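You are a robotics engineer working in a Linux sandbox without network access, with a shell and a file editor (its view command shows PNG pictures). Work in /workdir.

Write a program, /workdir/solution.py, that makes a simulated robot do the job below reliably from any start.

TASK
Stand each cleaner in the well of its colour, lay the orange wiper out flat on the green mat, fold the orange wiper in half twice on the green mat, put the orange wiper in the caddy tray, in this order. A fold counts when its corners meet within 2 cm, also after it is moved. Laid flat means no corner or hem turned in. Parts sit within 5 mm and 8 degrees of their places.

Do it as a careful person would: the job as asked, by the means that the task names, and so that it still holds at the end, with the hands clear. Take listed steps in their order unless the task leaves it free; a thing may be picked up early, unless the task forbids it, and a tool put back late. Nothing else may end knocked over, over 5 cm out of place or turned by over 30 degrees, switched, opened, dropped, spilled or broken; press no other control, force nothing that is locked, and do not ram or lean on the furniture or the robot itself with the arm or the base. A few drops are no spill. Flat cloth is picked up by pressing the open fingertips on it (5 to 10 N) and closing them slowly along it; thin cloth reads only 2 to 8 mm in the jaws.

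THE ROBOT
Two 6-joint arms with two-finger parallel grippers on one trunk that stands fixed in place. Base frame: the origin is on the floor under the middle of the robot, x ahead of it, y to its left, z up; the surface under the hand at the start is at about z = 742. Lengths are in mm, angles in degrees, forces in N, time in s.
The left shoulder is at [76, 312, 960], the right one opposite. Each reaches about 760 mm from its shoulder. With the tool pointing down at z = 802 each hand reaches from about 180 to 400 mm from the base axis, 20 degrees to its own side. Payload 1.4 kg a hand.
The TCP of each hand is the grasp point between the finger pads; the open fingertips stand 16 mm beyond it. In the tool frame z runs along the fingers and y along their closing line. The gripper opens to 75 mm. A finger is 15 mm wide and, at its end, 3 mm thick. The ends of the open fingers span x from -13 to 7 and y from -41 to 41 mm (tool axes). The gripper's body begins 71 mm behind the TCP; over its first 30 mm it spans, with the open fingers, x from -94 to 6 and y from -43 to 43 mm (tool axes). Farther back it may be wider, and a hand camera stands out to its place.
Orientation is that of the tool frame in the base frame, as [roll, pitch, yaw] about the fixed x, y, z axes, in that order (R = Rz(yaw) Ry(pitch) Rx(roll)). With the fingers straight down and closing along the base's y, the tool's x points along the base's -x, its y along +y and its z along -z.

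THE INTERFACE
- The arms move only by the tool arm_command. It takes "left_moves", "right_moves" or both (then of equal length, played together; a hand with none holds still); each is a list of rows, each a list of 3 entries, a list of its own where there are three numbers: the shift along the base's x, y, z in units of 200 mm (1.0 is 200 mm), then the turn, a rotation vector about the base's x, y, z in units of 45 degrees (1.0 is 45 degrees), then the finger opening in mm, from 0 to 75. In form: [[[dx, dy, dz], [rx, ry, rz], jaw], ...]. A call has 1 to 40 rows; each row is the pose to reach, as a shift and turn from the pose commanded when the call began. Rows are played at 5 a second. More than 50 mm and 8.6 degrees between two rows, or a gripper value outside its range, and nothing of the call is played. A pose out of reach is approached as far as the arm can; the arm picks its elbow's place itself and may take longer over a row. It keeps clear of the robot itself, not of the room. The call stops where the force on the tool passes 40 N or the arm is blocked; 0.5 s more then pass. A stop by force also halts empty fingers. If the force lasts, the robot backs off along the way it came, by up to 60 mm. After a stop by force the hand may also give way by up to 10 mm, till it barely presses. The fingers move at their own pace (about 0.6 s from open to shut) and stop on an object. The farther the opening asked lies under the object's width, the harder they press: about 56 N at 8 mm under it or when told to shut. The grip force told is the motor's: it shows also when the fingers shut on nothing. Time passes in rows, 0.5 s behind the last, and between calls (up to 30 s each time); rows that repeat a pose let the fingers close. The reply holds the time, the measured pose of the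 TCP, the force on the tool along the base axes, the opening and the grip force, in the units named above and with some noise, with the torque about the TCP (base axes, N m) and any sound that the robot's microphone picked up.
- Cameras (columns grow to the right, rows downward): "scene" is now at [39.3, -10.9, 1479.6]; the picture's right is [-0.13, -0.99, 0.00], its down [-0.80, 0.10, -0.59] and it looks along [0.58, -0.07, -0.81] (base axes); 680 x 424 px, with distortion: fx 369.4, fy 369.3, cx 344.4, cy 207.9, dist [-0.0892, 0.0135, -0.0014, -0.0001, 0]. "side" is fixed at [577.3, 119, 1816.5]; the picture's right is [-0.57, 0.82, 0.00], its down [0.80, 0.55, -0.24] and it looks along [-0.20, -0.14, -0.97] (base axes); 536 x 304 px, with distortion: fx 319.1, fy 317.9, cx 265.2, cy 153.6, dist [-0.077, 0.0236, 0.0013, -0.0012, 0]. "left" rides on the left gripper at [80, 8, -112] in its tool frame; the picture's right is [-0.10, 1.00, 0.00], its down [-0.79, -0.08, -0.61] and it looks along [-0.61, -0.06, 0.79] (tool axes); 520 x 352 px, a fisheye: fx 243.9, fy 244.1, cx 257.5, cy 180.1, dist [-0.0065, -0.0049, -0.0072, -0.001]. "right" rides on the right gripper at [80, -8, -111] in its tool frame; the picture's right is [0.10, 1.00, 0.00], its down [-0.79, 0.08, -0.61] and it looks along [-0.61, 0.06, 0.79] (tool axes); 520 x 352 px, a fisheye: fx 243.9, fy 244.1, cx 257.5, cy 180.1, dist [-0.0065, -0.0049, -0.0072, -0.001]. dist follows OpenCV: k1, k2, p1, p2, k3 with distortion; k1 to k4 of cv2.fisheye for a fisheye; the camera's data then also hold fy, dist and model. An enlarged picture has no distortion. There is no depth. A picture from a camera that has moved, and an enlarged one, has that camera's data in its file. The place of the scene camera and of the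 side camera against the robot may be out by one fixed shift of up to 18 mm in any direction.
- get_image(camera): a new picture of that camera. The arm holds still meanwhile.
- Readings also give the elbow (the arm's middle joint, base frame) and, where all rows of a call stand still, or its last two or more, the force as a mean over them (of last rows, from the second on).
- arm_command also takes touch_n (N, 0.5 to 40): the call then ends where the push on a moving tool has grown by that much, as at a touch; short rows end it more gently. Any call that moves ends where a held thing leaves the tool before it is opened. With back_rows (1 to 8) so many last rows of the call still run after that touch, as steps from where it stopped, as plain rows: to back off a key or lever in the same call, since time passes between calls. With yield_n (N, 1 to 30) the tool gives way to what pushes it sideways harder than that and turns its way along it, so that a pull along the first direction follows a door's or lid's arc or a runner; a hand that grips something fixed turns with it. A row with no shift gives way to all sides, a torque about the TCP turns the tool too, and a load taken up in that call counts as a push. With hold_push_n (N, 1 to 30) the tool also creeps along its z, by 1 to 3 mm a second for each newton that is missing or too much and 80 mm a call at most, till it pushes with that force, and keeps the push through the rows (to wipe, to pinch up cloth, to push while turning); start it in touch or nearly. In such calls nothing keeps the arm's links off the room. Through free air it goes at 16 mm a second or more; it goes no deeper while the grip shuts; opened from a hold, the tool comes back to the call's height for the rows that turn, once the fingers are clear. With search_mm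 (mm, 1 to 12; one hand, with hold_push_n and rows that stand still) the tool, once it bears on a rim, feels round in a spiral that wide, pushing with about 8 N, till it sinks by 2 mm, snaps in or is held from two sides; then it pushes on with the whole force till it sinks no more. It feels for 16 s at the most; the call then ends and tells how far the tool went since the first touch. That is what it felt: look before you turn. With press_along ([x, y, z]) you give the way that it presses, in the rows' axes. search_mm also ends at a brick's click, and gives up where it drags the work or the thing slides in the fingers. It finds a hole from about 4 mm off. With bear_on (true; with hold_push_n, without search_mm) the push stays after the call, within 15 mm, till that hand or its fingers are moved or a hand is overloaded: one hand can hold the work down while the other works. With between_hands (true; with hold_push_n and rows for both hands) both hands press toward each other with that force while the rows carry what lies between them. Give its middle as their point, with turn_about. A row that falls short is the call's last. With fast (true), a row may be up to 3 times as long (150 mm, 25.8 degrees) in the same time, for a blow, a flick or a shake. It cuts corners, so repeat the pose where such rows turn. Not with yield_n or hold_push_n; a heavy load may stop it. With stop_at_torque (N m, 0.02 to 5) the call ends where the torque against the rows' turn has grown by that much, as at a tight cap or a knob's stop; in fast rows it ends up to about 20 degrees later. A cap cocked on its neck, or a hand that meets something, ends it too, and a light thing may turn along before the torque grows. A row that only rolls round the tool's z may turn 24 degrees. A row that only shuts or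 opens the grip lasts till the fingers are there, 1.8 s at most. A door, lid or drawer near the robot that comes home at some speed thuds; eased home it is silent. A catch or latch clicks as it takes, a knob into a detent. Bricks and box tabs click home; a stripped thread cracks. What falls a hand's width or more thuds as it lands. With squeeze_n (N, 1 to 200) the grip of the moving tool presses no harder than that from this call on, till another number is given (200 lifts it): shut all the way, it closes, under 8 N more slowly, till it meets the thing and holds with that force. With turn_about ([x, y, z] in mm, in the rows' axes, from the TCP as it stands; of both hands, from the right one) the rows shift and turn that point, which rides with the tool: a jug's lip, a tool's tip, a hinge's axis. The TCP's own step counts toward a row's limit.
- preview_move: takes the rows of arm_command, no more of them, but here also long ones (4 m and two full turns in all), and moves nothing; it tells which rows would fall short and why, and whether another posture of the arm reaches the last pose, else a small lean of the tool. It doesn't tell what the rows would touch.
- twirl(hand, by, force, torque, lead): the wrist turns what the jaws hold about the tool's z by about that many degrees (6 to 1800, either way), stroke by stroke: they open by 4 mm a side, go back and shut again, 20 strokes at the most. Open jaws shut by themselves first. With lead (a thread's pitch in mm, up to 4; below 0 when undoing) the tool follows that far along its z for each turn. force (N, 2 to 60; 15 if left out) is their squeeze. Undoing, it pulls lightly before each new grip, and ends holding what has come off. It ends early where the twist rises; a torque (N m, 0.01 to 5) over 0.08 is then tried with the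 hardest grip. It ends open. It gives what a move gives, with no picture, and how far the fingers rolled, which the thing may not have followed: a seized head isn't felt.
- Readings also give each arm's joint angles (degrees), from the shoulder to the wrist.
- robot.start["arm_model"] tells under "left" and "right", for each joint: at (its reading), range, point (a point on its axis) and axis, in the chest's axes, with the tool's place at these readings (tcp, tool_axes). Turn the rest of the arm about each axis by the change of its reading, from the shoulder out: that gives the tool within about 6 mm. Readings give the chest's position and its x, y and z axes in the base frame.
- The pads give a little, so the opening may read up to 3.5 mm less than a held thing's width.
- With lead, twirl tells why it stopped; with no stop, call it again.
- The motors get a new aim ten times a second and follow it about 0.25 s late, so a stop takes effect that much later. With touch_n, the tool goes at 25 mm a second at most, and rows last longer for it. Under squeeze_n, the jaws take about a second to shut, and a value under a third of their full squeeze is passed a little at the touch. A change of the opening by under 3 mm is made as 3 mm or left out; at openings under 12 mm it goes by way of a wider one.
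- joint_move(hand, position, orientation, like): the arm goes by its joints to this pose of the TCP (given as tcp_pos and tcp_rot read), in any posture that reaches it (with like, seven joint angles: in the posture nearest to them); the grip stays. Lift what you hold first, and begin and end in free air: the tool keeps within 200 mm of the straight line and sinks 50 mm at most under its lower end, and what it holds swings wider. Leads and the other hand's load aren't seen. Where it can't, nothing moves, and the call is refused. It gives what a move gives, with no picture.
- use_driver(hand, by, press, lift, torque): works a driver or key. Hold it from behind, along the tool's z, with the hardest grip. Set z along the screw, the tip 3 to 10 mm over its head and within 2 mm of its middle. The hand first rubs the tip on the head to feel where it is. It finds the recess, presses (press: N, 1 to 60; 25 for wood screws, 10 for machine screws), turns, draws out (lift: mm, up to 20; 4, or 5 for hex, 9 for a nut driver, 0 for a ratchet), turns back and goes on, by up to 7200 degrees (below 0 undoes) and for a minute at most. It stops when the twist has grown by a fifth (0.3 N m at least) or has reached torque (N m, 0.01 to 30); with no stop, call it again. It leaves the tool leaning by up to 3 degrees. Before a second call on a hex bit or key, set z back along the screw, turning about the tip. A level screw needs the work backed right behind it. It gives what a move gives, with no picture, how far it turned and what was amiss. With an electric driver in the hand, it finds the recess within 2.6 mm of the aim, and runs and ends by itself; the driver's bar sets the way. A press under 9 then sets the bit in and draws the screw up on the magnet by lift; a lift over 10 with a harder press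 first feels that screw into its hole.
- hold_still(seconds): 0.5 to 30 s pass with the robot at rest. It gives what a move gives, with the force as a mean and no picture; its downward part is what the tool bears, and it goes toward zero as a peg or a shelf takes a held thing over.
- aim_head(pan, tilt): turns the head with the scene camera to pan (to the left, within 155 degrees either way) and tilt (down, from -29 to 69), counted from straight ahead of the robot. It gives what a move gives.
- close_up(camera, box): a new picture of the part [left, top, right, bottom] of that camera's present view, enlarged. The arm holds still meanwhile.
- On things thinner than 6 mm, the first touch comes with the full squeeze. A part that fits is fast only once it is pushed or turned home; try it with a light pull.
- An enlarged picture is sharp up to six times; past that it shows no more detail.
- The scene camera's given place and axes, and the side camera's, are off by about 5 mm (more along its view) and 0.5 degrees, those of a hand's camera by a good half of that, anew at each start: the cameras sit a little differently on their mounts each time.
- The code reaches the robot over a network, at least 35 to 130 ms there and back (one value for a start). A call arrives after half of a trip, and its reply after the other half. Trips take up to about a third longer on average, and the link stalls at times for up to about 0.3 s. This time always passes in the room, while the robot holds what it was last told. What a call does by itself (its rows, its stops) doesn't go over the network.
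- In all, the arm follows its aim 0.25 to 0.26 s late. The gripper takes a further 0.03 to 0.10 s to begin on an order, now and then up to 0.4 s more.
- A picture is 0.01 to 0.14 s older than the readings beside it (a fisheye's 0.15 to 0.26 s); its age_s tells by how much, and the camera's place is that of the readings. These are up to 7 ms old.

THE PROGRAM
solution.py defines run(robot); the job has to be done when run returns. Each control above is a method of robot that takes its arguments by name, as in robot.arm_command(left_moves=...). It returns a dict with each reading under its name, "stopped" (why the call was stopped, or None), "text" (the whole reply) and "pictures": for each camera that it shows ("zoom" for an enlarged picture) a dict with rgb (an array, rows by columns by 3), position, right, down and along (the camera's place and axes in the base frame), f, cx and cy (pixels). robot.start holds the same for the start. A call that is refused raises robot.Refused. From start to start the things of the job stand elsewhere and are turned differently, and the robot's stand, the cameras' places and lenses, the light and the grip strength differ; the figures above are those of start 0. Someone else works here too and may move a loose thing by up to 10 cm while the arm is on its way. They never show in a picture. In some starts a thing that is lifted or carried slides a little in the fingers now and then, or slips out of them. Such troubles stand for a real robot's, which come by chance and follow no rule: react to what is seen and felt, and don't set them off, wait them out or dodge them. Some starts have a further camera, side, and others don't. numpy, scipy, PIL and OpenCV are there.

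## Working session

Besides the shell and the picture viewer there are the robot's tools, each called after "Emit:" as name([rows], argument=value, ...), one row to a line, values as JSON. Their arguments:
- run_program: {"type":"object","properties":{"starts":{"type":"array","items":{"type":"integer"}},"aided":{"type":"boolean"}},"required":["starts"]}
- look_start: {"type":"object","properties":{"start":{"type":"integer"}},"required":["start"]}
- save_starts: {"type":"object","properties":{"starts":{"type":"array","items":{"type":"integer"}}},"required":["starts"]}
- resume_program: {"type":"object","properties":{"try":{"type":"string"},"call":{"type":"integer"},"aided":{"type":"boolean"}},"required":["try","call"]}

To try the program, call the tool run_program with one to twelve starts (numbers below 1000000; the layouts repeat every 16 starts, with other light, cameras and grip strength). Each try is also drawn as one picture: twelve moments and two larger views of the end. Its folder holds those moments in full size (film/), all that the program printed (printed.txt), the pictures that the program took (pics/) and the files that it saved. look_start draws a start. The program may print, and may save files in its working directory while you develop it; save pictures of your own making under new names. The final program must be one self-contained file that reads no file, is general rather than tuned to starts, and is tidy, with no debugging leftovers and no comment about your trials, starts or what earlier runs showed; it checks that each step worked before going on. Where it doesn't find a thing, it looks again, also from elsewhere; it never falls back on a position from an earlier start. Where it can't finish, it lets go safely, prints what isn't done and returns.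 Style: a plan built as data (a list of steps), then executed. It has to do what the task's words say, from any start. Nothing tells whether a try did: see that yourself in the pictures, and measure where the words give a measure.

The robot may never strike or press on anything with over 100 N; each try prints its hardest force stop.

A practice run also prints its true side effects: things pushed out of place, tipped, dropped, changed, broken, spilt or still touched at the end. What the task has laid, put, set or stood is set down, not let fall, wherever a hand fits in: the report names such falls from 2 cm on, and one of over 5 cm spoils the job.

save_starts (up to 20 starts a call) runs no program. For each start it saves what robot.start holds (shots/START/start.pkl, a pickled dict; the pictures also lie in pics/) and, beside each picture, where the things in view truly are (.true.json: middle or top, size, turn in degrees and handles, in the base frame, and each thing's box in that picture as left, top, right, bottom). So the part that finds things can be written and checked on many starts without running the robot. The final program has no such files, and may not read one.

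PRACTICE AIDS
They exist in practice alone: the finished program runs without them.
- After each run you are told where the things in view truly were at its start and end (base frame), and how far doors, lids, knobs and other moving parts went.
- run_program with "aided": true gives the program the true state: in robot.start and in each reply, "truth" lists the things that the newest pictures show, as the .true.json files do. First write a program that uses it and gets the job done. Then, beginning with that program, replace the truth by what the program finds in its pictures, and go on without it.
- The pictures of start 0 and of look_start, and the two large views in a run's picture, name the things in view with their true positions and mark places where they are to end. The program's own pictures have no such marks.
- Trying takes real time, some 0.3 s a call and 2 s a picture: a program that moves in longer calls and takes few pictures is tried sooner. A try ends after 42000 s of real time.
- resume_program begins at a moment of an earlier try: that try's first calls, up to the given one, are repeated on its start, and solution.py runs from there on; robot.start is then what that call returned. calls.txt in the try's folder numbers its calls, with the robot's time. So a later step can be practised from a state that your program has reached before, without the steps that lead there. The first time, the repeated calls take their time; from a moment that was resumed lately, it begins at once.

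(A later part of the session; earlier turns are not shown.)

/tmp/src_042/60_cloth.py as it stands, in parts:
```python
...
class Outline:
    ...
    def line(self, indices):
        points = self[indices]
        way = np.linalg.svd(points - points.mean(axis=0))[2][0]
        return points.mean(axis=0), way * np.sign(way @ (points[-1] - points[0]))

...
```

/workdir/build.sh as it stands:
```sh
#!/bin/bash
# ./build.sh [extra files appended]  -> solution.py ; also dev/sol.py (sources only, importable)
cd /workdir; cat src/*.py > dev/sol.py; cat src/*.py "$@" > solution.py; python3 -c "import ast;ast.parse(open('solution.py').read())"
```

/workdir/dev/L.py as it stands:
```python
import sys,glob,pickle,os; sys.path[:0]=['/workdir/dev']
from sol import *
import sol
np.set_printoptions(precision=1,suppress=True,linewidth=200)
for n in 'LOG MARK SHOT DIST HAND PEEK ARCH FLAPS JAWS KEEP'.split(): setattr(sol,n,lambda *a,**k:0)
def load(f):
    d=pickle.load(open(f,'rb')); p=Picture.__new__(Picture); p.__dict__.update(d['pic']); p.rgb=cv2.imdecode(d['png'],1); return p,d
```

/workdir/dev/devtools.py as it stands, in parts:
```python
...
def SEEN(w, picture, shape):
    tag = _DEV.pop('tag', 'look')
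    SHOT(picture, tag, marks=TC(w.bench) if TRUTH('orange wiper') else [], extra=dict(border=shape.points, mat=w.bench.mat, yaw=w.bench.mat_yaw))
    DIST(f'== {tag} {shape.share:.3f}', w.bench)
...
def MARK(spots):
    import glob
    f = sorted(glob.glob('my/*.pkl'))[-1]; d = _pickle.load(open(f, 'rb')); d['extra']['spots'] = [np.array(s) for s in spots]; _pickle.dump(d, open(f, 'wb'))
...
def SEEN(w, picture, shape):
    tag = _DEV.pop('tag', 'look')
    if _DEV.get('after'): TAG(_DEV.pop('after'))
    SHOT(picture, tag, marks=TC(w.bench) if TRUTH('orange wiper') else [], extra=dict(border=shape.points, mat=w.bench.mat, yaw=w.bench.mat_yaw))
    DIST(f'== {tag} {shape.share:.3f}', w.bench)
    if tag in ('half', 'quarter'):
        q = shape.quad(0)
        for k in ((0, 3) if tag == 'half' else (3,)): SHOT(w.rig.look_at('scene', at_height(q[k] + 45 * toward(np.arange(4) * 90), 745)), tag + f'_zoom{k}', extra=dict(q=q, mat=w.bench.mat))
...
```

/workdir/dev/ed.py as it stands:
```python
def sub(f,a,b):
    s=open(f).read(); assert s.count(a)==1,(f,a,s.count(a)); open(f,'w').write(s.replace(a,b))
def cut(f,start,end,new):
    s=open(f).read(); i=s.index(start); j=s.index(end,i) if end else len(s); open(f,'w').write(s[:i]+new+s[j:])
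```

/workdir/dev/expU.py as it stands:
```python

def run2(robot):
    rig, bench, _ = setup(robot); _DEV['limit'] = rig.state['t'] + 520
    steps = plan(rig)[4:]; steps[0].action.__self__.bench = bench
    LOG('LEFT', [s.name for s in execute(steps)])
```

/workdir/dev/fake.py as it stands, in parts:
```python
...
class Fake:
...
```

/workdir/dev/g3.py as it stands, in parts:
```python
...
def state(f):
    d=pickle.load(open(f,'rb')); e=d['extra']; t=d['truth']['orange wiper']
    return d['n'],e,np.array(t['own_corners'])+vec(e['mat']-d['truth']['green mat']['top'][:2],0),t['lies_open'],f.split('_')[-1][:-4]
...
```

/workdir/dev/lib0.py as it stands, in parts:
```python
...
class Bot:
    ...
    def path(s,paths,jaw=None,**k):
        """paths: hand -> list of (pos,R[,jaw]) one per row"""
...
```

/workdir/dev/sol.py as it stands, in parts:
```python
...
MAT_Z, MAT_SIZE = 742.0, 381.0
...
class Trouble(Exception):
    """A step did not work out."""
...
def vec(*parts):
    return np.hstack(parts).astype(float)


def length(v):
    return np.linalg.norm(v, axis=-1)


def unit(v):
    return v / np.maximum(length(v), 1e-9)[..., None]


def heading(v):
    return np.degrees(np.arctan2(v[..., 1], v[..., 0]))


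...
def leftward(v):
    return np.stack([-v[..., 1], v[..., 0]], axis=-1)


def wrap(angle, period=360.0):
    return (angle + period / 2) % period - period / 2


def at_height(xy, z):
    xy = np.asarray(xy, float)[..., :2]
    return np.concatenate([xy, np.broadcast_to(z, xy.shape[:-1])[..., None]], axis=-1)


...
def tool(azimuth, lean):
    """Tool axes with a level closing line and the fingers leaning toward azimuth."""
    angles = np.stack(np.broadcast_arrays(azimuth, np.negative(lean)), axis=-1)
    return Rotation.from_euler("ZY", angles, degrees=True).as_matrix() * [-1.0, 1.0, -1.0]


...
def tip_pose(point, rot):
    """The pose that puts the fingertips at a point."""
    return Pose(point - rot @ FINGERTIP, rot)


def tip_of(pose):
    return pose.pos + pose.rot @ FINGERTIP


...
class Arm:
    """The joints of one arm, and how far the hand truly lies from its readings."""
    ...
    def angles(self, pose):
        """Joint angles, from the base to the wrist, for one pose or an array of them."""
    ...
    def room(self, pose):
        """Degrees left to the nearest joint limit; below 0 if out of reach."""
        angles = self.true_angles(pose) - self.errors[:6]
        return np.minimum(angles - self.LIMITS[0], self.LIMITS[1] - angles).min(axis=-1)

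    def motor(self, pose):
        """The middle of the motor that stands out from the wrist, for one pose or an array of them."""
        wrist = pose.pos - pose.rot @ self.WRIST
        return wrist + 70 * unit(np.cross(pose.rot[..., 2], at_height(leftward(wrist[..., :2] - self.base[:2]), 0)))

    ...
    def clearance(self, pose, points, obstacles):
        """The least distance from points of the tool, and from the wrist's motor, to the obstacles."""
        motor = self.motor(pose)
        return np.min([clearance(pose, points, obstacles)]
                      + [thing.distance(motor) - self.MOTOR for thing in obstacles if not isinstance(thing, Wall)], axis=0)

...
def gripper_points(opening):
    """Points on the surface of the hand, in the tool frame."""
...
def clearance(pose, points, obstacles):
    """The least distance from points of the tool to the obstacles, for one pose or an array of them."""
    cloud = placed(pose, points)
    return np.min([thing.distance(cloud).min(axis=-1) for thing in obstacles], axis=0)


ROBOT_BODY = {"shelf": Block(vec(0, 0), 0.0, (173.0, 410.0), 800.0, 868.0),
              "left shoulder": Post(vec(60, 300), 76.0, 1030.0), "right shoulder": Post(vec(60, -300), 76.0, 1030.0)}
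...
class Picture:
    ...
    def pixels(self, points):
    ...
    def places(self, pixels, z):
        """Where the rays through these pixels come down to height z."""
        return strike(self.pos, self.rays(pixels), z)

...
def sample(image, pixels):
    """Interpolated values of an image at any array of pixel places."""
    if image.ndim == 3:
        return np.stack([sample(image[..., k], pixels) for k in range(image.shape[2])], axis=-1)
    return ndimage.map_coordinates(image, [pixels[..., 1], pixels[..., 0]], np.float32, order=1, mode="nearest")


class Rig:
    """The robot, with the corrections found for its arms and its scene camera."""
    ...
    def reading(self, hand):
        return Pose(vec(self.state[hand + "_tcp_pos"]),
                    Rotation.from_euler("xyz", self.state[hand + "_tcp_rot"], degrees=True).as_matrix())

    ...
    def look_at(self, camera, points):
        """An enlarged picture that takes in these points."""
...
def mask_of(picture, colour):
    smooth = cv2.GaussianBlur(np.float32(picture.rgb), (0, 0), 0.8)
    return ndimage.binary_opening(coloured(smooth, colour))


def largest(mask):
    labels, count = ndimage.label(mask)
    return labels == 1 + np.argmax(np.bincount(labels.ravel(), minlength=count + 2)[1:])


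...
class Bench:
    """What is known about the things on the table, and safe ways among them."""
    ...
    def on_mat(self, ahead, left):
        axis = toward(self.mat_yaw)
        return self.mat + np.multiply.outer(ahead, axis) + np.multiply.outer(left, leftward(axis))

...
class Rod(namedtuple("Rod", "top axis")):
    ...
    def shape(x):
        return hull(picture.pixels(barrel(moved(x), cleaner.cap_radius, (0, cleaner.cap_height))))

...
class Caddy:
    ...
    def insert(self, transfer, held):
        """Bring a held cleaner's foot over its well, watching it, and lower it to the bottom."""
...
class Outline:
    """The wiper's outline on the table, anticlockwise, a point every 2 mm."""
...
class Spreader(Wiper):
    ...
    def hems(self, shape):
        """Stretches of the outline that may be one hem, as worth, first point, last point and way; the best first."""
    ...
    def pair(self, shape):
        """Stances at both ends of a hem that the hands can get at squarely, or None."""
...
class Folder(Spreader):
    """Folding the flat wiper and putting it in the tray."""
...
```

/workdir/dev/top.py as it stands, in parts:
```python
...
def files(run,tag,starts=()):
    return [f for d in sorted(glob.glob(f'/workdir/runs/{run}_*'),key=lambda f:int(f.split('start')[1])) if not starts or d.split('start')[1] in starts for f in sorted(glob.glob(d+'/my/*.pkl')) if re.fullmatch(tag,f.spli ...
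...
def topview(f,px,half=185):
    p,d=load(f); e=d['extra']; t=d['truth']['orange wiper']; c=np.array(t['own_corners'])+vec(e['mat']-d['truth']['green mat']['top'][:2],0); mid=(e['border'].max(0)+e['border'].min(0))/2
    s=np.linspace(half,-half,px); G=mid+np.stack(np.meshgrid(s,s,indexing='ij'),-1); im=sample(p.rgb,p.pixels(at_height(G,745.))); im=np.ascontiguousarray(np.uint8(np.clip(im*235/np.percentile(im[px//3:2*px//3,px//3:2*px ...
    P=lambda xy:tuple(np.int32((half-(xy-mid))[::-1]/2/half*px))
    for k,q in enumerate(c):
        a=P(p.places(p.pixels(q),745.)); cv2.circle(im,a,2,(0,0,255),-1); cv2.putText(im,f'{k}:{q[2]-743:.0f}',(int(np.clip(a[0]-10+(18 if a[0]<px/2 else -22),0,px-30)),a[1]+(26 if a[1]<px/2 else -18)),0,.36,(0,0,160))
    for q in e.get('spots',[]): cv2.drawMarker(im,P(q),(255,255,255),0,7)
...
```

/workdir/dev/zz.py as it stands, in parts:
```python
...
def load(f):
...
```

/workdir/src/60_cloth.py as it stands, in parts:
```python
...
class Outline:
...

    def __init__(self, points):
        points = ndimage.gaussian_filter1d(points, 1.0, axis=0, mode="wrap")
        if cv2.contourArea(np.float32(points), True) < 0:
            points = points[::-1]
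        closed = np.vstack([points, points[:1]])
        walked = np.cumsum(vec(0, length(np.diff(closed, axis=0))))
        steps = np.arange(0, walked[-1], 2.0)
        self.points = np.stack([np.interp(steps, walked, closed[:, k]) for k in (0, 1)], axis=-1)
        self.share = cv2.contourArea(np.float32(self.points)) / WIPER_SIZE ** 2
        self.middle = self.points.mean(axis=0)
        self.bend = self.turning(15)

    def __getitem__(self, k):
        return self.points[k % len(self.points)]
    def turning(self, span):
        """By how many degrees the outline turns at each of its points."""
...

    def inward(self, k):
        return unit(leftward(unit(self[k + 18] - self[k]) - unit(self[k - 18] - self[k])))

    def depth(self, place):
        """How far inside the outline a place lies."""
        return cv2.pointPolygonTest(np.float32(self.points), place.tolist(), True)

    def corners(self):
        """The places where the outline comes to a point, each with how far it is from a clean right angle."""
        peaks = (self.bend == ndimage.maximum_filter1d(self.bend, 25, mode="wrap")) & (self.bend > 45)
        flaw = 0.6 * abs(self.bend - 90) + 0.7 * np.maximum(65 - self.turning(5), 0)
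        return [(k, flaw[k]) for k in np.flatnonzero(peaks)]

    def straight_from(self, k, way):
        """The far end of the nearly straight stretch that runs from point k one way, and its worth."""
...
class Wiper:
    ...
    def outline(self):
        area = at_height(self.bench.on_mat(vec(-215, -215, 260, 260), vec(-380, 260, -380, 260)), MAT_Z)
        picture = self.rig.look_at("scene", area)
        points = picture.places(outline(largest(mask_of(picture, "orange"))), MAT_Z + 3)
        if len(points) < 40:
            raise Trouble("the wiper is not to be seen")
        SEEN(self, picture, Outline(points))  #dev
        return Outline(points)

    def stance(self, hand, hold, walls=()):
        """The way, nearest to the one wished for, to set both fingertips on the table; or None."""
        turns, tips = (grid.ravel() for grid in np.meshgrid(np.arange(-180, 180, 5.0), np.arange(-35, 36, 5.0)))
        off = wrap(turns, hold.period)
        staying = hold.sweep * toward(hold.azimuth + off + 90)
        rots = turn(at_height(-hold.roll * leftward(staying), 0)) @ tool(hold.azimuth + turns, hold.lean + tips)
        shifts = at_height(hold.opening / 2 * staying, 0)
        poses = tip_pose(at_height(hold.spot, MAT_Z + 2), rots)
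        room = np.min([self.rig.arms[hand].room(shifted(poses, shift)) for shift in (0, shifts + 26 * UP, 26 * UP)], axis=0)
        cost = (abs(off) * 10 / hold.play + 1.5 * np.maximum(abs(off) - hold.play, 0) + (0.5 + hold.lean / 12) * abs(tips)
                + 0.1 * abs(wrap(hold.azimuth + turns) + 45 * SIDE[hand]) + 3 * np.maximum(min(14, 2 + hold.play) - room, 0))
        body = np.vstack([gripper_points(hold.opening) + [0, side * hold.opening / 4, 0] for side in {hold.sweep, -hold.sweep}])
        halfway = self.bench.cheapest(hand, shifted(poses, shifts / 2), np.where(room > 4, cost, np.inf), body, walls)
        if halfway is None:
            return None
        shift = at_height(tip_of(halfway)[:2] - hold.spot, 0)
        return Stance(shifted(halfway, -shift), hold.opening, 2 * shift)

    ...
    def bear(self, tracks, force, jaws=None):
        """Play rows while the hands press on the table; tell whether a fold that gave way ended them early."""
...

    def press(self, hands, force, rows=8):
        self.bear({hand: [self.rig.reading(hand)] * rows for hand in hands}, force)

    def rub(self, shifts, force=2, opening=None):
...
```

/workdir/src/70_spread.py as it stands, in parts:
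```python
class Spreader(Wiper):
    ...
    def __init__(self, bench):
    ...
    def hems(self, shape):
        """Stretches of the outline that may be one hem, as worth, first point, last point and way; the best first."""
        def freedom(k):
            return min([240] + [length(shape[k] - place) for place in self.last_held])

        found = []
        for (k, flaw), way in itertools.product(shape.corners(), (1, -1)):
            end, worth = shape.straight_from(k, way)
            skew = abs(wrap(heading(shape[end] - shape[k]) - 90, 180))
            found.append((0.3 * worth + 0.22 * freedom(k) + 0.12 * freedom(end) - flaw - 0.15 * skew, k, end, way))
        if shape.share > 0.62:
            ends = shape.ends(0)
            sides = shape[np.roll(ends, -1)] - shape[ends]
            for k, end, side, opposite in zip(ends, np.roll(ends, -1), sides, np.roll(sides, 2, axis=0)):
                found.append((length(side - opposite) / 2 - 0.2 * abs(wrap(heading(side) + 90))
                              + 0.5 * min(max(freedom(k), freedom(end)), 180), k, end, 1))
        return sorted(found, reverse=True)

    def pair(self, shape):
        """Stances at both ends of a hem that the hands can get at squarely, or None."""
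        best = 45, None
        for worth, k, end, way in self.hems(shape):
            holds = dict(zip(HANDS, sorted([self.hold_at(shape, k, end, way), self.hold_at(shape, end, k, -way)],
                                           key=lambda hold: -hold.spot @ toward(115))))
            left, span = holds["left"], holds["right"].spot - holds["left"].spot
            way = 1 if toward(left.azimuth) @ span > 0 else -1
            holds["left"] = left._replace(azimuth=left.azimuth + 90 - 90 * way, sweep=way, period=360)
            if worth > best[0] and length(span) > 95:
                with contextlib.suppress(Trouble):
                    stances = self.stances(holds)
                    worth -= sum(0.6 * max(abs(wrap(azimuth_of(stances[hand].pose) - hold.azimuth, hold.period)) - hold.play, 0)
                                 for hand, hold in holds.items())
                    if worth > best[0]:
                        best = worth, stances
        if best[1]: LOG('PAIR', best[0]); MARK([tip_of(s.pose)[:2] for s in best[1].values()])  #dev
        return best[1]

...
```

View /workdir/v/m.png

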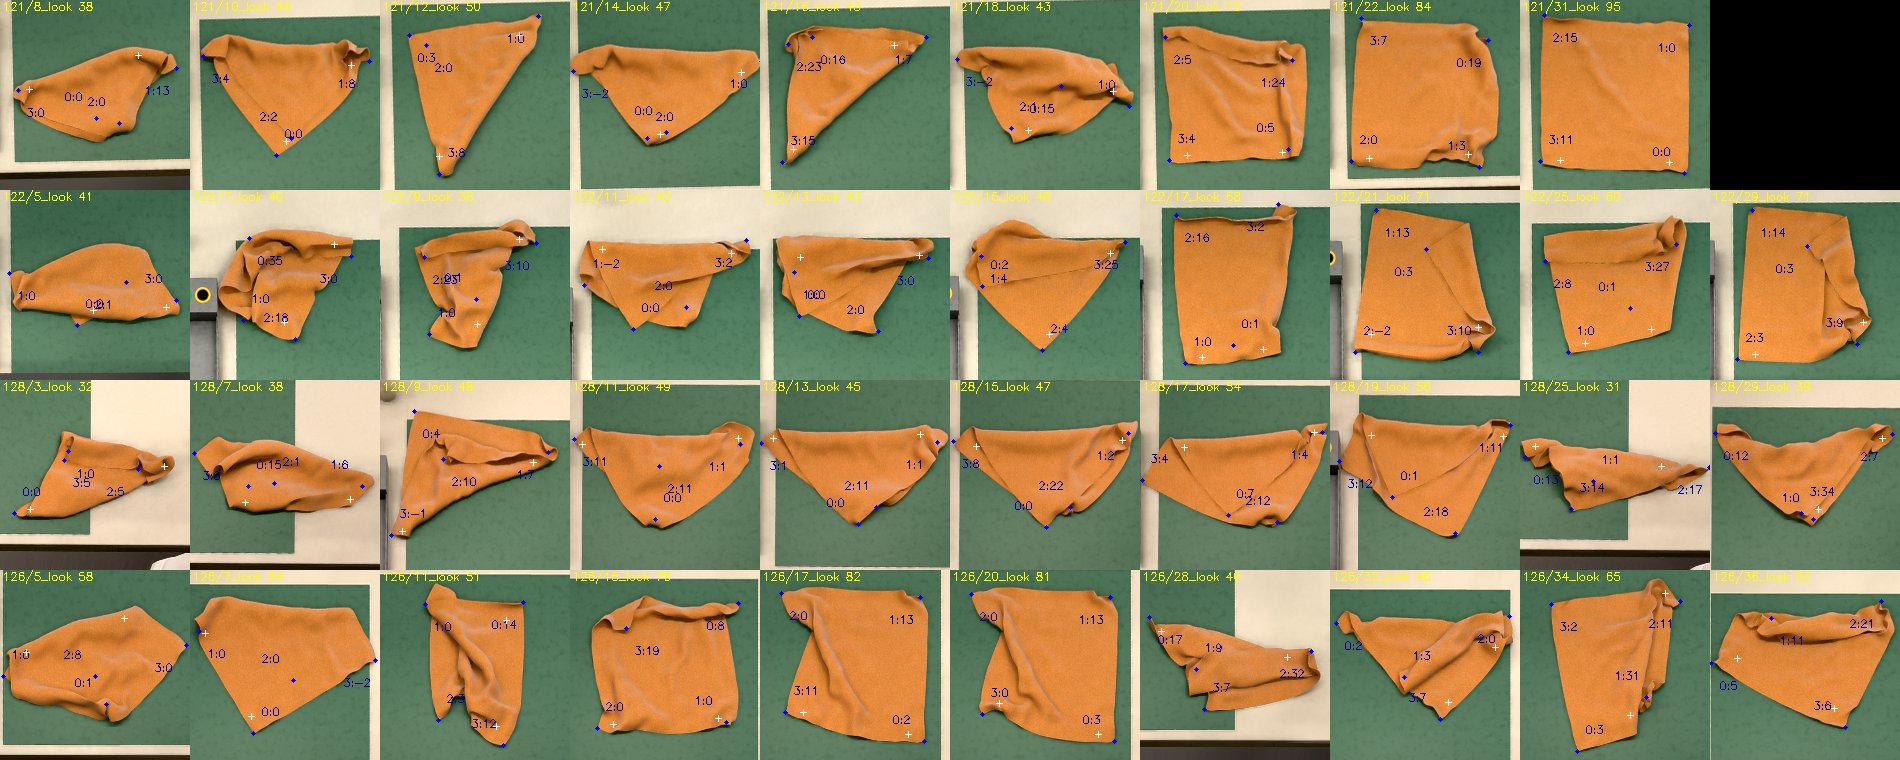

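```bash
cd /workdir; for s in 120 126 121 123; do echo "--- $s"; grep -B9 "TROUBLE the fingers have missed" runs/081_start$s/dev.log | grep "down\|shut\|NIP\|top only\|TROUBLE" | cut -c1-150; done; cat > dev/pairs.py <<'EOF'
import sys; sys.path[:0]=['/workdir/dev']
from top import *
import sol as S, pickle, builtins
from fake import Fake
for n in 'LOG MARK'.split(): setattr(S,n,lambda *a,**k:0)
def world(folder):
    s=pickle.load(open(folder+'/state.pkl','rb')); rig=S.Rig(Fake(0)); b=S.Bench(rig); b.mat,b.mat_yaw=s['mat'],s['yaw']
    for h in S.HANDS: rig.arms[h].errors=s['errors'][h]
    b.things={k:getattr(S,n)(*v) for k,(n,v) in s['things'].items()}; b.tray=b.on_mat(-66,325),0; return S.Folder(b)
if __name__=='__main__':
    w=world('/workdir/runs/081_start128'); print({k:np.round(v.centre) for k,v in w.bench.things.items() if isinstance(v,S.Post)})
    for n in (13,15):
        p,d=load(f'/workdir/runs/081_start128/my/{n:03d}_look.pkl'); shape=S.Outline(d['extra']['border']); w.last_held=[vec(470,80),vec(470,-300)]
        for worth,k,end,way in w.hems(shape):
            w.hems=lambda s,r=[(worth,k,end,way)]:r
            print(n,round(worth),shape[k].round(),shape[end].round(),bool(w.pair(shape)))
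        del w.hems
EOF
cd dev; python pairs.py
```

```text
--- 120
[175 t354] top only False
[180 t367] down [252.2  23.5 744. ] left tip [252.5  23.4 744.2] az -91.2 lean 0.1 F [-0.9, 0.2, 10.8] w 52.1 0.0
[180 t367] down [ 245.4 -202.6  744. ] right tip [ 243.9 -201.7  739.6] az -86.0 lean -15.8 F [1.7, -15.2, 29.3] w 51.8 0.1
[181 t370] shut left tip [266.8  24.5 744.2] az -90.2 lean 0.0 F [-6.7, 0.2, 10.1] w 8.4 9.0
[181 t370] shut right tip [ 255.3 -199.1  743.9] az -85.6 lean -15.7 F [-3.3, -2.6, 5.1] w 0.0 8.1
[182 t371] NIP [2.0, 0.0]
[182 t371] TROUBLE the fingers have missed the wiper
[189 t381] top only False
[195 t394] down [276.3  14.7 744. ] left tip [276.5  15.8 744.5] az -97.8 lean -0.3 F [-1.1, 0.0, 9.7] w 51.8 0.0
[195 t394] down [ 248.7 -199.4  744. ] right tip [ 249.4 -199.5  748.5] az 86.9 lean 19.9 F [-1.2, 0.3, 1.0] w 52.1 0.0
[196 t398] shut left tip [291.7  16.7 744. ] az -96.9 lean -0.6 F [-4.0, 1.2, 9.0] w 2.5 56.3
[196 t398] shut right tip [ 275.3 -201.6  742.4] az 86.5 lean 19.6 F [-3.2, 0.1, 9.2] w 0.0 43.2
[197 t399] NIP [2.2, 0.0]
[197 t399] TROUBLE the fingers have missed the wiper
--- 126
[144 t298] top only False
[152 t312] down [311.7 -19.7 744. ] left tip [311.8 -19.7 745.8] az -111.4 lean 15.0 F [-0.7, 1.3, 11.2] w 52.5 0.1
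[152 t312] down [ 268.3 -222.7  744. ] right tip [ 267.7 -222.1  750.1] az 88.0 lean 15.3 F [0.2, 0.4, 1.5] w 52.2 0.1
[153 t314] shut left tip [326.8 -24.4 744.8] az -110.6 lean 14.8 F [-5.6, 3.9, 8.8] w 2.5 49.8
[153 t314] shut right tip [ 286.8 -223.2  743.1] az 87.5 lean 15.1 F [-4.0, 0.0, 11.1] w 0.0 38.7
[154 t316] NIP [2.5, 0.0]
[154 t316] TROUBLE the fingers have missed the wiper
[162 t326] top only False
[170 t340] down [330.2 -31.5 744. ] left tip [330.1 -31.5 744.5] az -112.1 lean 10.1 F [-0.9, 1.6, 10.5] w 52.5 0.0
[170 t340] down [ 268.2 -223.   744. ] right tip [ 267.5 -222.4  748.5] az 87.8 lean 20.2 F [-1.0, -0.4, 0.4] w 52.0 0.0
[171 t343] shut left tip [344.9 -35.7 744.2] az -111.3 lean 9.3 F [-5.9, 2.8, 11.7] w 3.5 50.3
[171 t343] shut right tip [ 278.  -224.6  742.2] az 86.9 lean 20.0 F [-4.9, -0.2, 9.4] w 0.0 38.3
[172 t344] NIP [2.8, 0.0]
[172 t344] TROUBLE the fingers have missed the wiper
[180 t355] top only False
[185 t362] down [ 287.7 -221.8  744. ] right tip [ 289.  -221.2  742.7] az -47.4 lean 0.2 F [-0.3, 0.2, 1.1] w 56.0 0.2
[187 t367] shut right tip [ 282.8 -222.1  741.5] az -46.8 lean -0.9 F [-0.7, -1.0, 8.5] w 0.0 38.5
[188 t368] NIP [0.0]
[188 t368] TROUBLE the fingers have missed the wiper
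--- 121
[246 t555] top only False
[250 t566] down [274.8 -51.  744. ] left tip [275.3 -50.4 744.2] az -93.0 lean 4.8 F [0.8, -2.6, 9.9] w 51.9 0.1
[250 t566] down [ 270.7 -263.4  744. ] right tip [ 270.3 -262.3  750.5] az 92.8 lean 10.0 F [-0.4, -0.4, 1.1] w 51.6 0.1
[251 t569] shut left tip [289.7 -50.5 744.1] az -92.6 lean 4.6 F [-5.2, 1.6, 9.3] w 2.1 53.8
[251 t569] shut right tip [ 296.1 -261.5  744.9] az 92.1 lean 9.7 F [-1.0, 0.6, 1.1] w 0.0 41.5
[252 t570] NIP [2.1, 0.0]
[252 t570] TROUBLE the fingers have missed the wiper
--- 123
[273 t496] top only False
[278 t508] down [275.6  47.7 744. ] left tip [275.9  47.2 744.4] az -98.2 lean -0.0 F [-0.6, 0.4, 11.4] w 52.2 0.0
[278 t508] down [ 247.8 -177.8  744. ] right tip [ 247.9 -176.1  751.2] az -88.5 lean -15.4 F [-0.1, -0.7, -1.7] w 51.8 0.2
[279 t511] shut left tip [290.5  46.7 744.6] az -97.2 lean -0.1 F [-5.0, -0.4, 9.0] w 7.4 16.9
[279 t511] shut right tip [ 272.7 -175.9  743. ] az -89.2 lean -15.9 F [-4.2, -10.7, 26.4] w 0.0 38.8
[280 t512] NIP [1.9, 0.0]
[280 t512] TROUBLE the fingers have missed the wiper
{'left shoulder': array([ 60., 300.]), 'right shoulder': array([  60., -300.]), 'seat contact cleaner can': array([466., 248.]), 'seat alcohol bottle': array([466., 194.]), 'seat swab tube': array([466., 147.]), 'seat grease pen': array([465., 107.]), 'contact cleaner can': array([605., 213.]), 'alcohol bottle': array([642.,  84.]), 'swab tube': array([538., 140.]), 'grease pen': array([528., 192.])}
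13 100 [454.  69.] [ 293. -113.] False
13 93 [ 293. -113.] [454.  69.] False
13 81 [454.  69.] [ 482. -237.] True
13 72 [ 293. -113.] [ 460. -291.] True
13 68 [ 466. -290.] [474.  17.] True
13 65 [ 466. -290.] [ 293. -115.] True
15 126 [ 301. -125.] [459.  51.] True
15 97 [ 498. -298.] [490.  10.] True
15 96 [465.  53.] [ 301. -125.] False
15 85 [ 301. -125.] [ 482. -297.] True
15 71 [493.  23.] [ 500. -285.] True
15 62 [465.  53.] [ 497. -252.] True
15 51 [ 498. -298.] [ 333. -198.] False
15 -39 [493.  23.] [436.  30.] False
```

```bash
cd /workdir/dev; python - <<'EOF'
from sol import *
np.set_printoptions(precision=1,suppress=True)
a=Arm('right')
for tip,az,lean in (((245,-202,744),-86,-15.8),((272,-176,743),-89,-16),((248,-176,751),-88.5,-15.4),((249,-199,748),87,20),((270,-262,750),93,10)):
    p=tip_pose(vec(tip),tool(az,lean)); print(a.angles(p),a.room(p).round(),{k:a.clearance(p,gripper_points(52),[v]).round() for k,v in ROBOT_BODY.items()},a.motor(p))
EOF
cd ..; grep -n "near \|stop:" runs/081_start120/dev.log | cut -c1-160 | head -20; sed -n 178,183p runs/081_start120/calls.txt | cut -c1-300; cat runs/0{71,81}*/dev.log | grep "down .* tip" | python3 -c "
import sys,re,numpy as np
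R=[]
for l in sys.stdin:
    m=re.search(r'(left|right) tip \[(.*?)\] az (\S+) lean (\S+) F \[(.*?)\]',l); R.append([m[1]=='left',*map(float,m[2].split()),float(m[3]),float(m[4]),*eval(m[5])])
R=np.array(R); np.set_printoptions(precision=0,suppress=True)
print(len(R)); print(R[(R[:,-1]<4)|(R[:,-1]>16)])"
```

```text
[  2.   16.8 154.6   9.2  15.8 -88. ] 16.0 {'shelf': np.float64(16.0), 'left shoulder': np.float64(387.0), 'right shoulder': np.float64(58.0)} [ 321.3 -290.7  904.8]
[  8.5  19.9 149.7   8.3  15.9 -97.8] 20.0 {'shelf': np.float64(42.0), 'left shoulder': np.float64(374.0), 'right shoulder': np.float64(81.0)} [ 342.8 -257.6  906.8]
[ 10.   14.1 154.8   8.7  15.2 -98.9] 15.0 {'shelf': np.float64(18.0), 'left shoulder': np.float64(363.0), 'right shoulder': np.float64(58.0)} [ 319.2 -254.1  916. ]
[ 23.2   9.  153.3   8.5  17.9  62.3] 17.0 {'shelf': np.float64(17.0), 'left shoulder': np.float64(375.0), 'right shoulder': np.float64(71.0)} [ 311.4 -192.   943.6]
[ 13.4  11.5 148.5  18.2   9.8  79.4] 22.0 {'shelf': np.float64(36.0), 'left shoulder': np.float64(430.0), 'right shoulder': np.float64(79.0)} [ 337.4 -233.7  937.4]
45:[100 t198] near C [[183, 60, 766], [251, -214, 748], [194, -258, 1019], [205, 5, 1015]] d [282, 280, 263, 255, 406, 348] top 1042.0 open 0.1
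66:[129 t260] near C [[194, 30, 1038], [210, -236, 1012], [241, -264, 776], [240, -10, 768]] d [267, 239, 254, 276, 396, 333] top 1038.0 open 0.12
88:[158 t323] near C [[182, 49, 748], [233, -236, 753], [195, -238, 1020], [189, 11, 1015]] d [289, 269, 249, 269, 395, 362] top 1037.0 open 0.1
141:[226 t463] near C [[185, -71, 836], [193, -265, 1024], [216, -128, 839], [217, 65, 973]] d [270, 231, 234, 195, 64, 334] top 1043.0 open 0.18
178 364.4 s arm_command
179 365.2 s arm_command
180 367.2 s arm_command
181 369.8 s arm_command
182 371.2 s arm_command
183 371.3 s get_image
445
[[   0.  283. -202.  746.   94.    5.    1.   -1.    2.]
 [   0.  262. -194.  746.   86.   20.   -0.   -3.   22.]
 [   0.  290. -175.  748.  106.   36.    2.   -1.   -2.]
 [   0.  299. -201.  748.   91.   10.   -0.    1.    1.]
 [   0.  314. -231.  745.   84.   10.   -1.    0.    2.]
 [   0.  240. -208.  750.  -78.  -25.    2.   -1.   -1.]
 [   0.  306. -199.  748.   81.   10.   -0.    0.    1.]
 [   0.  284. -193.  749.   78.   10.   -0.    0.    2.]
 [   0.  302. -195.  741.  125.    0.   -1.    0.    1.]
 [   0.  276. -247.  744.   96.   -0.   -0.   -0.    2.]
 [   0.  242. -256.  749.  -77.  -21.    1.   -1.   -3.]
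 [   0.  244. -277.  745.  -84.  -21.    1.   -1.   -1.]
 [   0.  253. -262.  748.   90.    5.   -0.    0.    1.]
 [   0.  252. -262.  752.   90.   15.    1.   -0.    2.]
 [   0.  276. -263.  742.   98.   -0.    1.   -0.    2.]
 [   0.  306. -238.  749.  109.   15.    0.    1.    1.]
 [   0.  306. -237.  746.  107.   20.   -0.    0.    1.]
 [   0.  260. -278.  742.   91.    0.    0.    0.    2.]
 [   0.  331. -362.  744.   87.   10.    1.    1.    2.]
 [   0.  240. -174.  750.  -76.  -20.    2.   -0.   -2.]
 [   0.  256. -200.  741.  -80.   -5.    1.   -7.   28.]
 [   0.  245. -217.  750.  -81.  -15.    0.   -0.   -2.]
 [   0.  282. -197.  747.   98.   15.   -1.   -1.    3.]
 [   0.  286. -268.  743.  100.   -0.   -1.    2.   19.]
 [   0.  293. -273.  744.  108.   -0.   -1.    3.   19.]
 [   0.  280. -242.  745.  101.   -0.   -1.    1.   18.]
 [   0.  316. -222.  746.  104.   20.   -0.    1.    2.]
 [   0.  319. -270.  746.  112.    5.   -0.   -0.    1.]
 [   0.  262. -218.  744.   92.   -0.   -0.   -0.    1.]
 [   0.  250. -278.  748.   74.   10.   -1.   -0.    3.]
 [   0.  263. -286.  748.   80.   30.    2.   -4.    4.]
 [   0.  306. -252.  748.   91.   35.   -1.   -0.    0.]
 [   0.  297. -236.  745.   96.   25.   -2.   -3.   19.]
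 [   0.  302. -319.  750.   69.   35.   -1.    0.    4.]
 [   0.  253. -302.  748.   90.    5.   -1.    1.    3.]
 [   0.  291. -204.  748.   69.   15.   -0.    0.    1.]
 [   0.  283. -220.  746.  106.   20.    0.    1.    1.]
 [   0.  271. -392.  750.   94.   10.   -1.    1.    1.]
 [   0.  258. -218.  750.   88.   15.    0.   -1.    2.]
 [   0.  248. -188.  745.  -84.  -20.    2.   -1.   -1.]
 [   0.  262. -228.  749.   92.   10.   -0.    0.    2.]
 [   0.  244. -202.  740.  -86.  -16.    2.  -15.   29.]
 [   0.  249. -200.  748.   87.   20.   -1.    0.    1.]
 [   0.  268. -196.  742.   94.   -0.   -0.   -0.    1.]
 [   0.  321. -240.  747.   91.   15.   -0.    0.    2.]
 [   0.  262. -233.  750.   83.   15.   -0.    0.    2.]
 [   0.  270. -262.  750.   93.   10.   -0.   -0.    1.]
 [   0.  266. -193.  742.   99.   36.    0.   -9.   27.]
 [   0.  306. -225.  745.   96.    5.   -1.   -0.    2.]
 [   0.  313. -249.  748.  114.   10.    1.    0.    1.]
 [   0.  256. -150.  747.   84.   14.   -2.   -2.   17.]
 [   0.  290. -168.  746.   91.   15.   -1.   -2.   18.]
 [   0.  248. -176.  751.  -88.  -15.   -0.   -1.   -2.]
 [   0.  250. -172.  746.   82.   15.   -1.   -0.    1.]
 [   0.  251. -162.  749.  -84.  -10.    0.   -0.   -2.]
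 [   0.  286. -286.  746.  100.   10.   -0.   -1.    2.]
 [   0.  319. -209.  747.  104.   15.   -0.   -0.    1.]
 [   0.  268. -222.  750.   88.   15.    0.    0.    2.]
 [   0.  268. -222.  748.   88.   20.   -1.   -0.    0.]
 [   0.  289. -221.  743.  -47.    0.   -0.    0.    1.]
 [   0.  312. -214.  747.   87.   20.   -2.   -2.   17.]
 [   0.  276. -210.  747.   94.   15.   -0.    0.    2.]
 [   0.  278. -207.  748.   76.   15.    1.    0.    2.]
 [   0.  286. -195.  745.   88.   15.   -2.   -1.    1.]
 [   0.  286. -302.  747.   76.   10.    0.    0.    1.]
 [   0.  256. -329.  747.  -79.   -5.    2.   -1.   -1.]
 [   0.  272. -322.  748.   85.    5.   -0.   -1.    2.]
 [   0.  254. -259.  748.   89.   30.    2.   -2.    0.]]
```

```bash
cd /workdir/dev; cat > flatness.py <<'EOF'
from top import *
import sol as S
def rough(p,shape):
    k=np.arange(len(shape.points)); normal=leftward(unit(shape[k+3]-shape[k-3]))
    grid=shape.points[:,None]+normal[:,None]*np.arange(2.5,20,1.5)[:,None]
    px=p.pixels(at_height(grid,745.)); mask=np.float32(ndimage.binary_erosion(S.largest(S.mask_of(p,'orange')),iterations=1))
    rgb=cv2.GaussianBlur(p.rgb*mask[...,None],(0,0),1.2)/np.maximum(cv2.GaussianBlur(mask,(0,0),1.2),1e-3)[...,None]
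    ref=np.median(rgb[mask>0],axis=0); dev=length(rgb-ref)/length(ref)*mask
    return ndimage.uniform_filter1d(sample(dev,px).max(axis=1),7,mode='wrap')
if __name__=='__main__':
    a=sys.argv; T=[]; px=230; half=200
    F=[f for f in files(a[1],'look',a[3:]) if load(f)[1]['extra'] and 'spots' in load(f)[1]['extra'] and load(f)[1]['truth']['orange wiper']['lies_open']<.85][::int(a[2])][:32]
    for f in F:
        p,d=load(f); e=d['extra']; shape=S.Outline(e['border']); r=rough(p,shape); im=topview(f,px,half); mid=(e['border'].max(0)+e['border'].min(0))/2
        k=np.arange(len(r)); out=shape.points-7*leftward(unit(shape[k+3]-shape[k-3]))
        for q,v in zip(out,r): cv2.circle(im,tuple(np.int32((half-(q-mid))[::-1]/2/half*px)),1,(0,255,255) if v<.06 else (255,255,0) if v<.09 else (255,0,0),-1)
        T.append(im)
    grid(T,8)
EOF
python flatness.py 081 2
```

```text
(no output)
```

View /workdir/v/m.png

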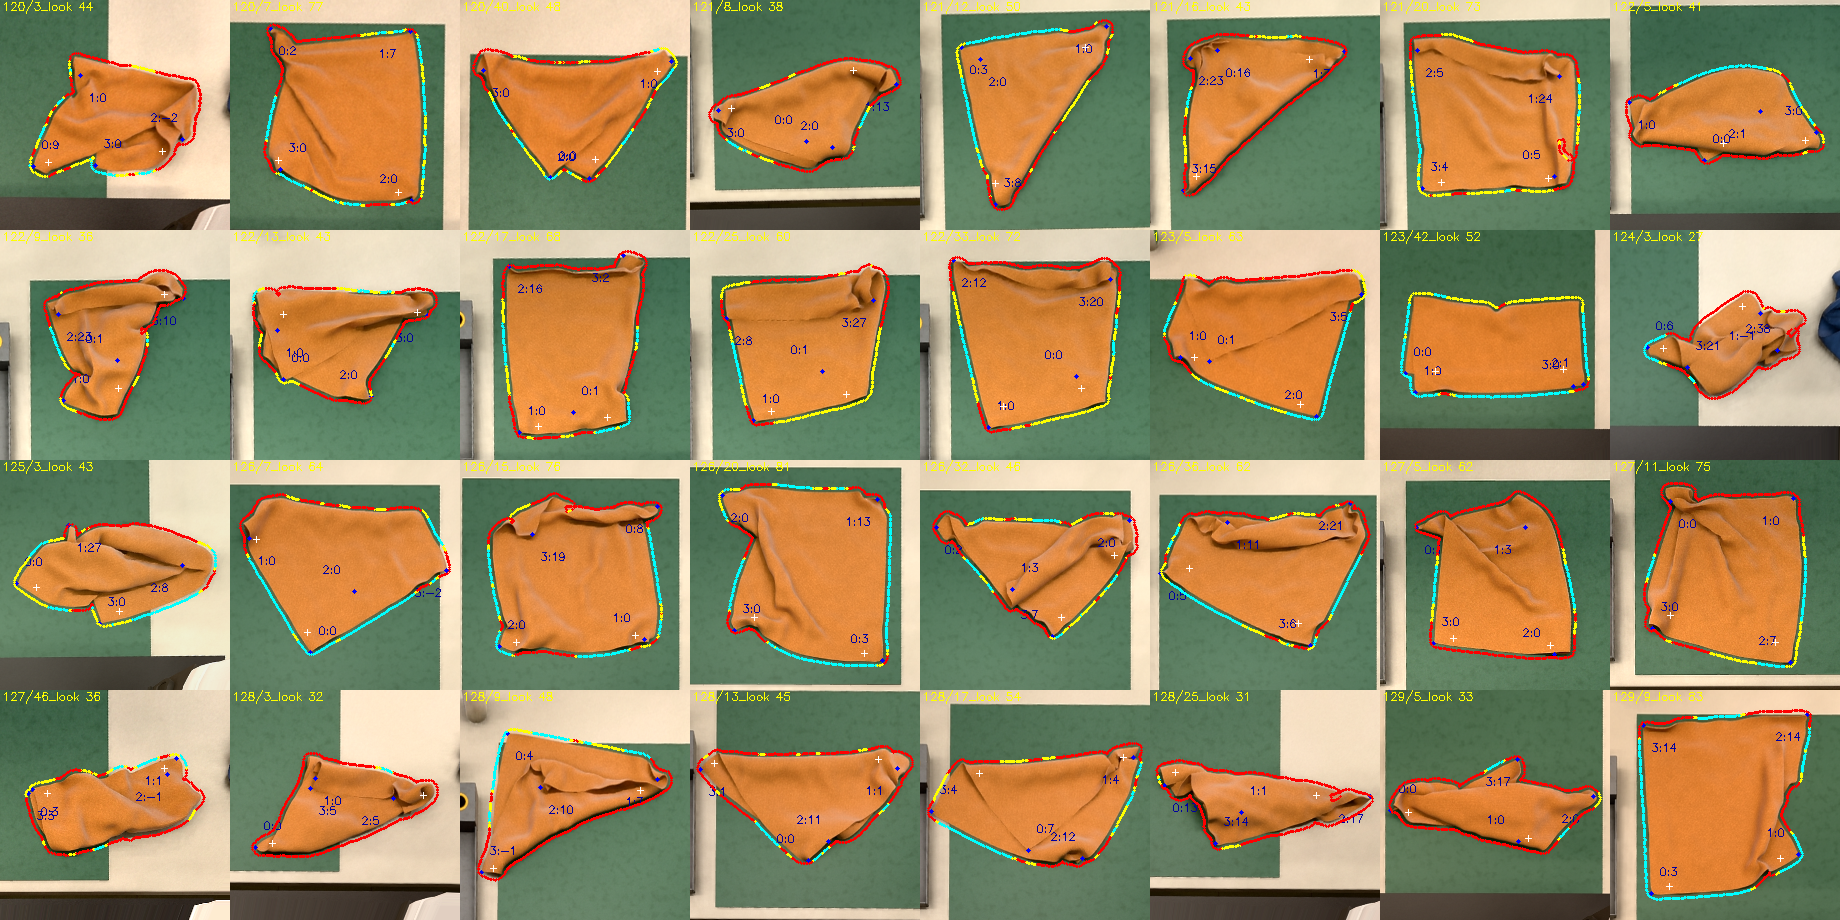

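```bash
cd /workdir; python - <<'EOF'
import sys; sys.path.insert(0,'/workdir/dev')
from ed import *
f='/workdir/src/60_cloth.py'
sub(f,'''    def __init__(self, points):
        points = ndimage.gaussian_filter1d(points, 1.0, axis=0, mode="wrap")
''','''    def __init__(self, picture):
        cloth = largest(mask_of(picture, "orange"))
        points = picture.places(outline(cloth), MAT_Z + 3)
        if len(points) < 40:
            raise Trouble("the wiper is not to be seen")
        points = ndimage.gaussian_filter1d(points, 1.0, axis=0, mode="wrap")
''')
sub(f,'''        self.bend = self.turning(15)
''','''        self.bend = self.turning(15)
        self.plain = self.plainness(picture, ndimage.binary_erosion(cloth))
''')
sub(f,'''    def inward(self, k):
''','''    def plainness(self, picture, cloth):
        """From 0 to 1 for each point: a hem on the mat has the wiper's plain colour, a fold has lights and shades."""
        k = np.arange(len(self.points))
        band = self.points + np.multiply.outer(np.arange(2.5, 20, 1.5), leftward(unit(self[k + 3] - self[k - 3])))
        plain = np.median(picture.rgb[cloth], axis=0)
        shade = length(cv2.GaussianBlur((picture.rgb - plain) * cloth[..., None], (0, 0), 1.2)) / length(plain)
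        return np.interp(sample(shade, picture.pixels(at_height(band, MAT_Z + 3))).max(axis=0), (0.05, 0.13), (1, 0))

    def inward(self, k):
''')
cut(f,'''    def depth(self, place):''','''    def corners(self):''','')
cut(f,'''        picture = self.rig.look_at("scene", area)
''','''    def stance(self, hand''','''        picture = self.rig.look_at("scene", area)
        SEEN(self, picture, Outline(picture))  #dev
        return Outline(picture)

''')
sub(f,'''        self.bear({hand: [self.rig.reading(hand)] * rows for hand in hands}, force)
''','''        for count in (rows, 3, 3, 3):
            self.bear({hand: [self.rig.reading(hand)] * count for hand in hands}, force)
            if all(self.rig.state[hand + "_ft_force"][2] > force / 2 for hand in hands):
                return
''')
f='/workdir/src/70_spread.py'
cut(f,'''        found = []
        for (k, flaw), way in''','''    def pair(self''','''        def plain(k, end, way):
            return np.take(shape.plain, k + way * np.arange(way * (end - k) % len(shape.plain) + 1), mode="wrap").mean()

        found = []
        for (k, flaw), way in itertools.product(shape.corners(), (1, -1)):
            end, worth = shape.straight_from(k, way)
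            skew = abs(wrap(heading(shape[end] - shape[k]) - 90, 180))
            found.append((0.25 * worth + 0.12 * freedom(k) + 0.08 * freedom(end) + 0.25 * min(freedom(k) + freedom(end) - 200, 0)
                          + 70 * plain(k, end, way) + 20 * plain(k - 20, k + 20, 1) - flaw - 0.15 * skew, k, end, way))
        if shape.share > 0.62:
            ends = shape.ends(0)
            sides = shape[np.roll(ends, -1)] - shape[ends]
            for k, end, side, opposite in zip(ends, np.roll(ends, -1), sides, np.roll(sides, 2, axis=0)):
                found.append((length(side - opposite) / 2 - 0.2 * abs(wrap(heading(side) + 90))
                              + 0.5 * min(max(freedom(k), freedom(end)), 180), k, end, 1))
        return sorted(found, reverse=True)

''')
EOF
grep -n "def cut" -A6 dev/ed.py; sed -n '/def corners/,+3p' src/60_cloth.py; ./build.sh dev/devtools.py dev/setup.py dev/expU.py; cd dev; cat > picks.py <<'EOF'
"""picks.py RUN stride lo hi [starts]: new picks (black line) vs old (white crosses)"""
from pairs import *
a=sys.argv; T=[]; px=220; half=200
A=files(a[1],'look|drag|lay|stroke',a[5:])
F=[(f,g) for f,g in zip(A[1:],A) if 'spots' in (load(f)[1]['extra'] or ()) and float(a[3])<=load(f)[1]['truth']['orange wiper']['lies_open']<float(a[4])][::int(a[2])][:36]
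for f,g in F:
    p,d=load(f); e=d['extra']; shape=S.Outline(p); w=world(f.split('/my/')[0]); im=topview(f,px,half); mid=(e['border'].max(0)+e['border'].min(0))/2
    for n in ('contact cleaner can', 'alcohol bottle', 'swab tube', 'grease pen'): w.bench.things.pop(n,0)
    P=shape.points
    w.last_held=e.get('held') or ([P[np.argmin(P[:,1])]+[0,20]] if 'drag' in g else [P[np.argmax(P@[1,s])]-[15,25*s] for s in (1,-1)])
    st=w.pair(shape); pix=lambda q:tuple(np.int32((half-(q[:2]-mid))[::-1]/2/half*px))
    if st: cv2.line(im,*[pix(S.tip_of(s.pose)) for s in st.values()],(0,0,0),1)
    T.append(im)
grid(T,9)
EOF
python picks.py 081 1 0 .62
```

```text
3:def cut(f,start,end,new):
4-    s=open(f).read(); i=s.index(start); j=s.index(end,i) if end else len(s); open(f,'w').write(s[:i]+new+s[j:])
    def corners(self):
        """The places where the outline comes to a point, each with how far it is from a clean right angle."""
        peaks = (self.bend == ndimage.maximum_filter1d(self.bend, 25, mode="wrap")) & (self.bend > 45)
        flaw = 0.6 * abs(self.bend - 90) + 0.7 * np.maximum(65 - self.turning(5), 0)
```

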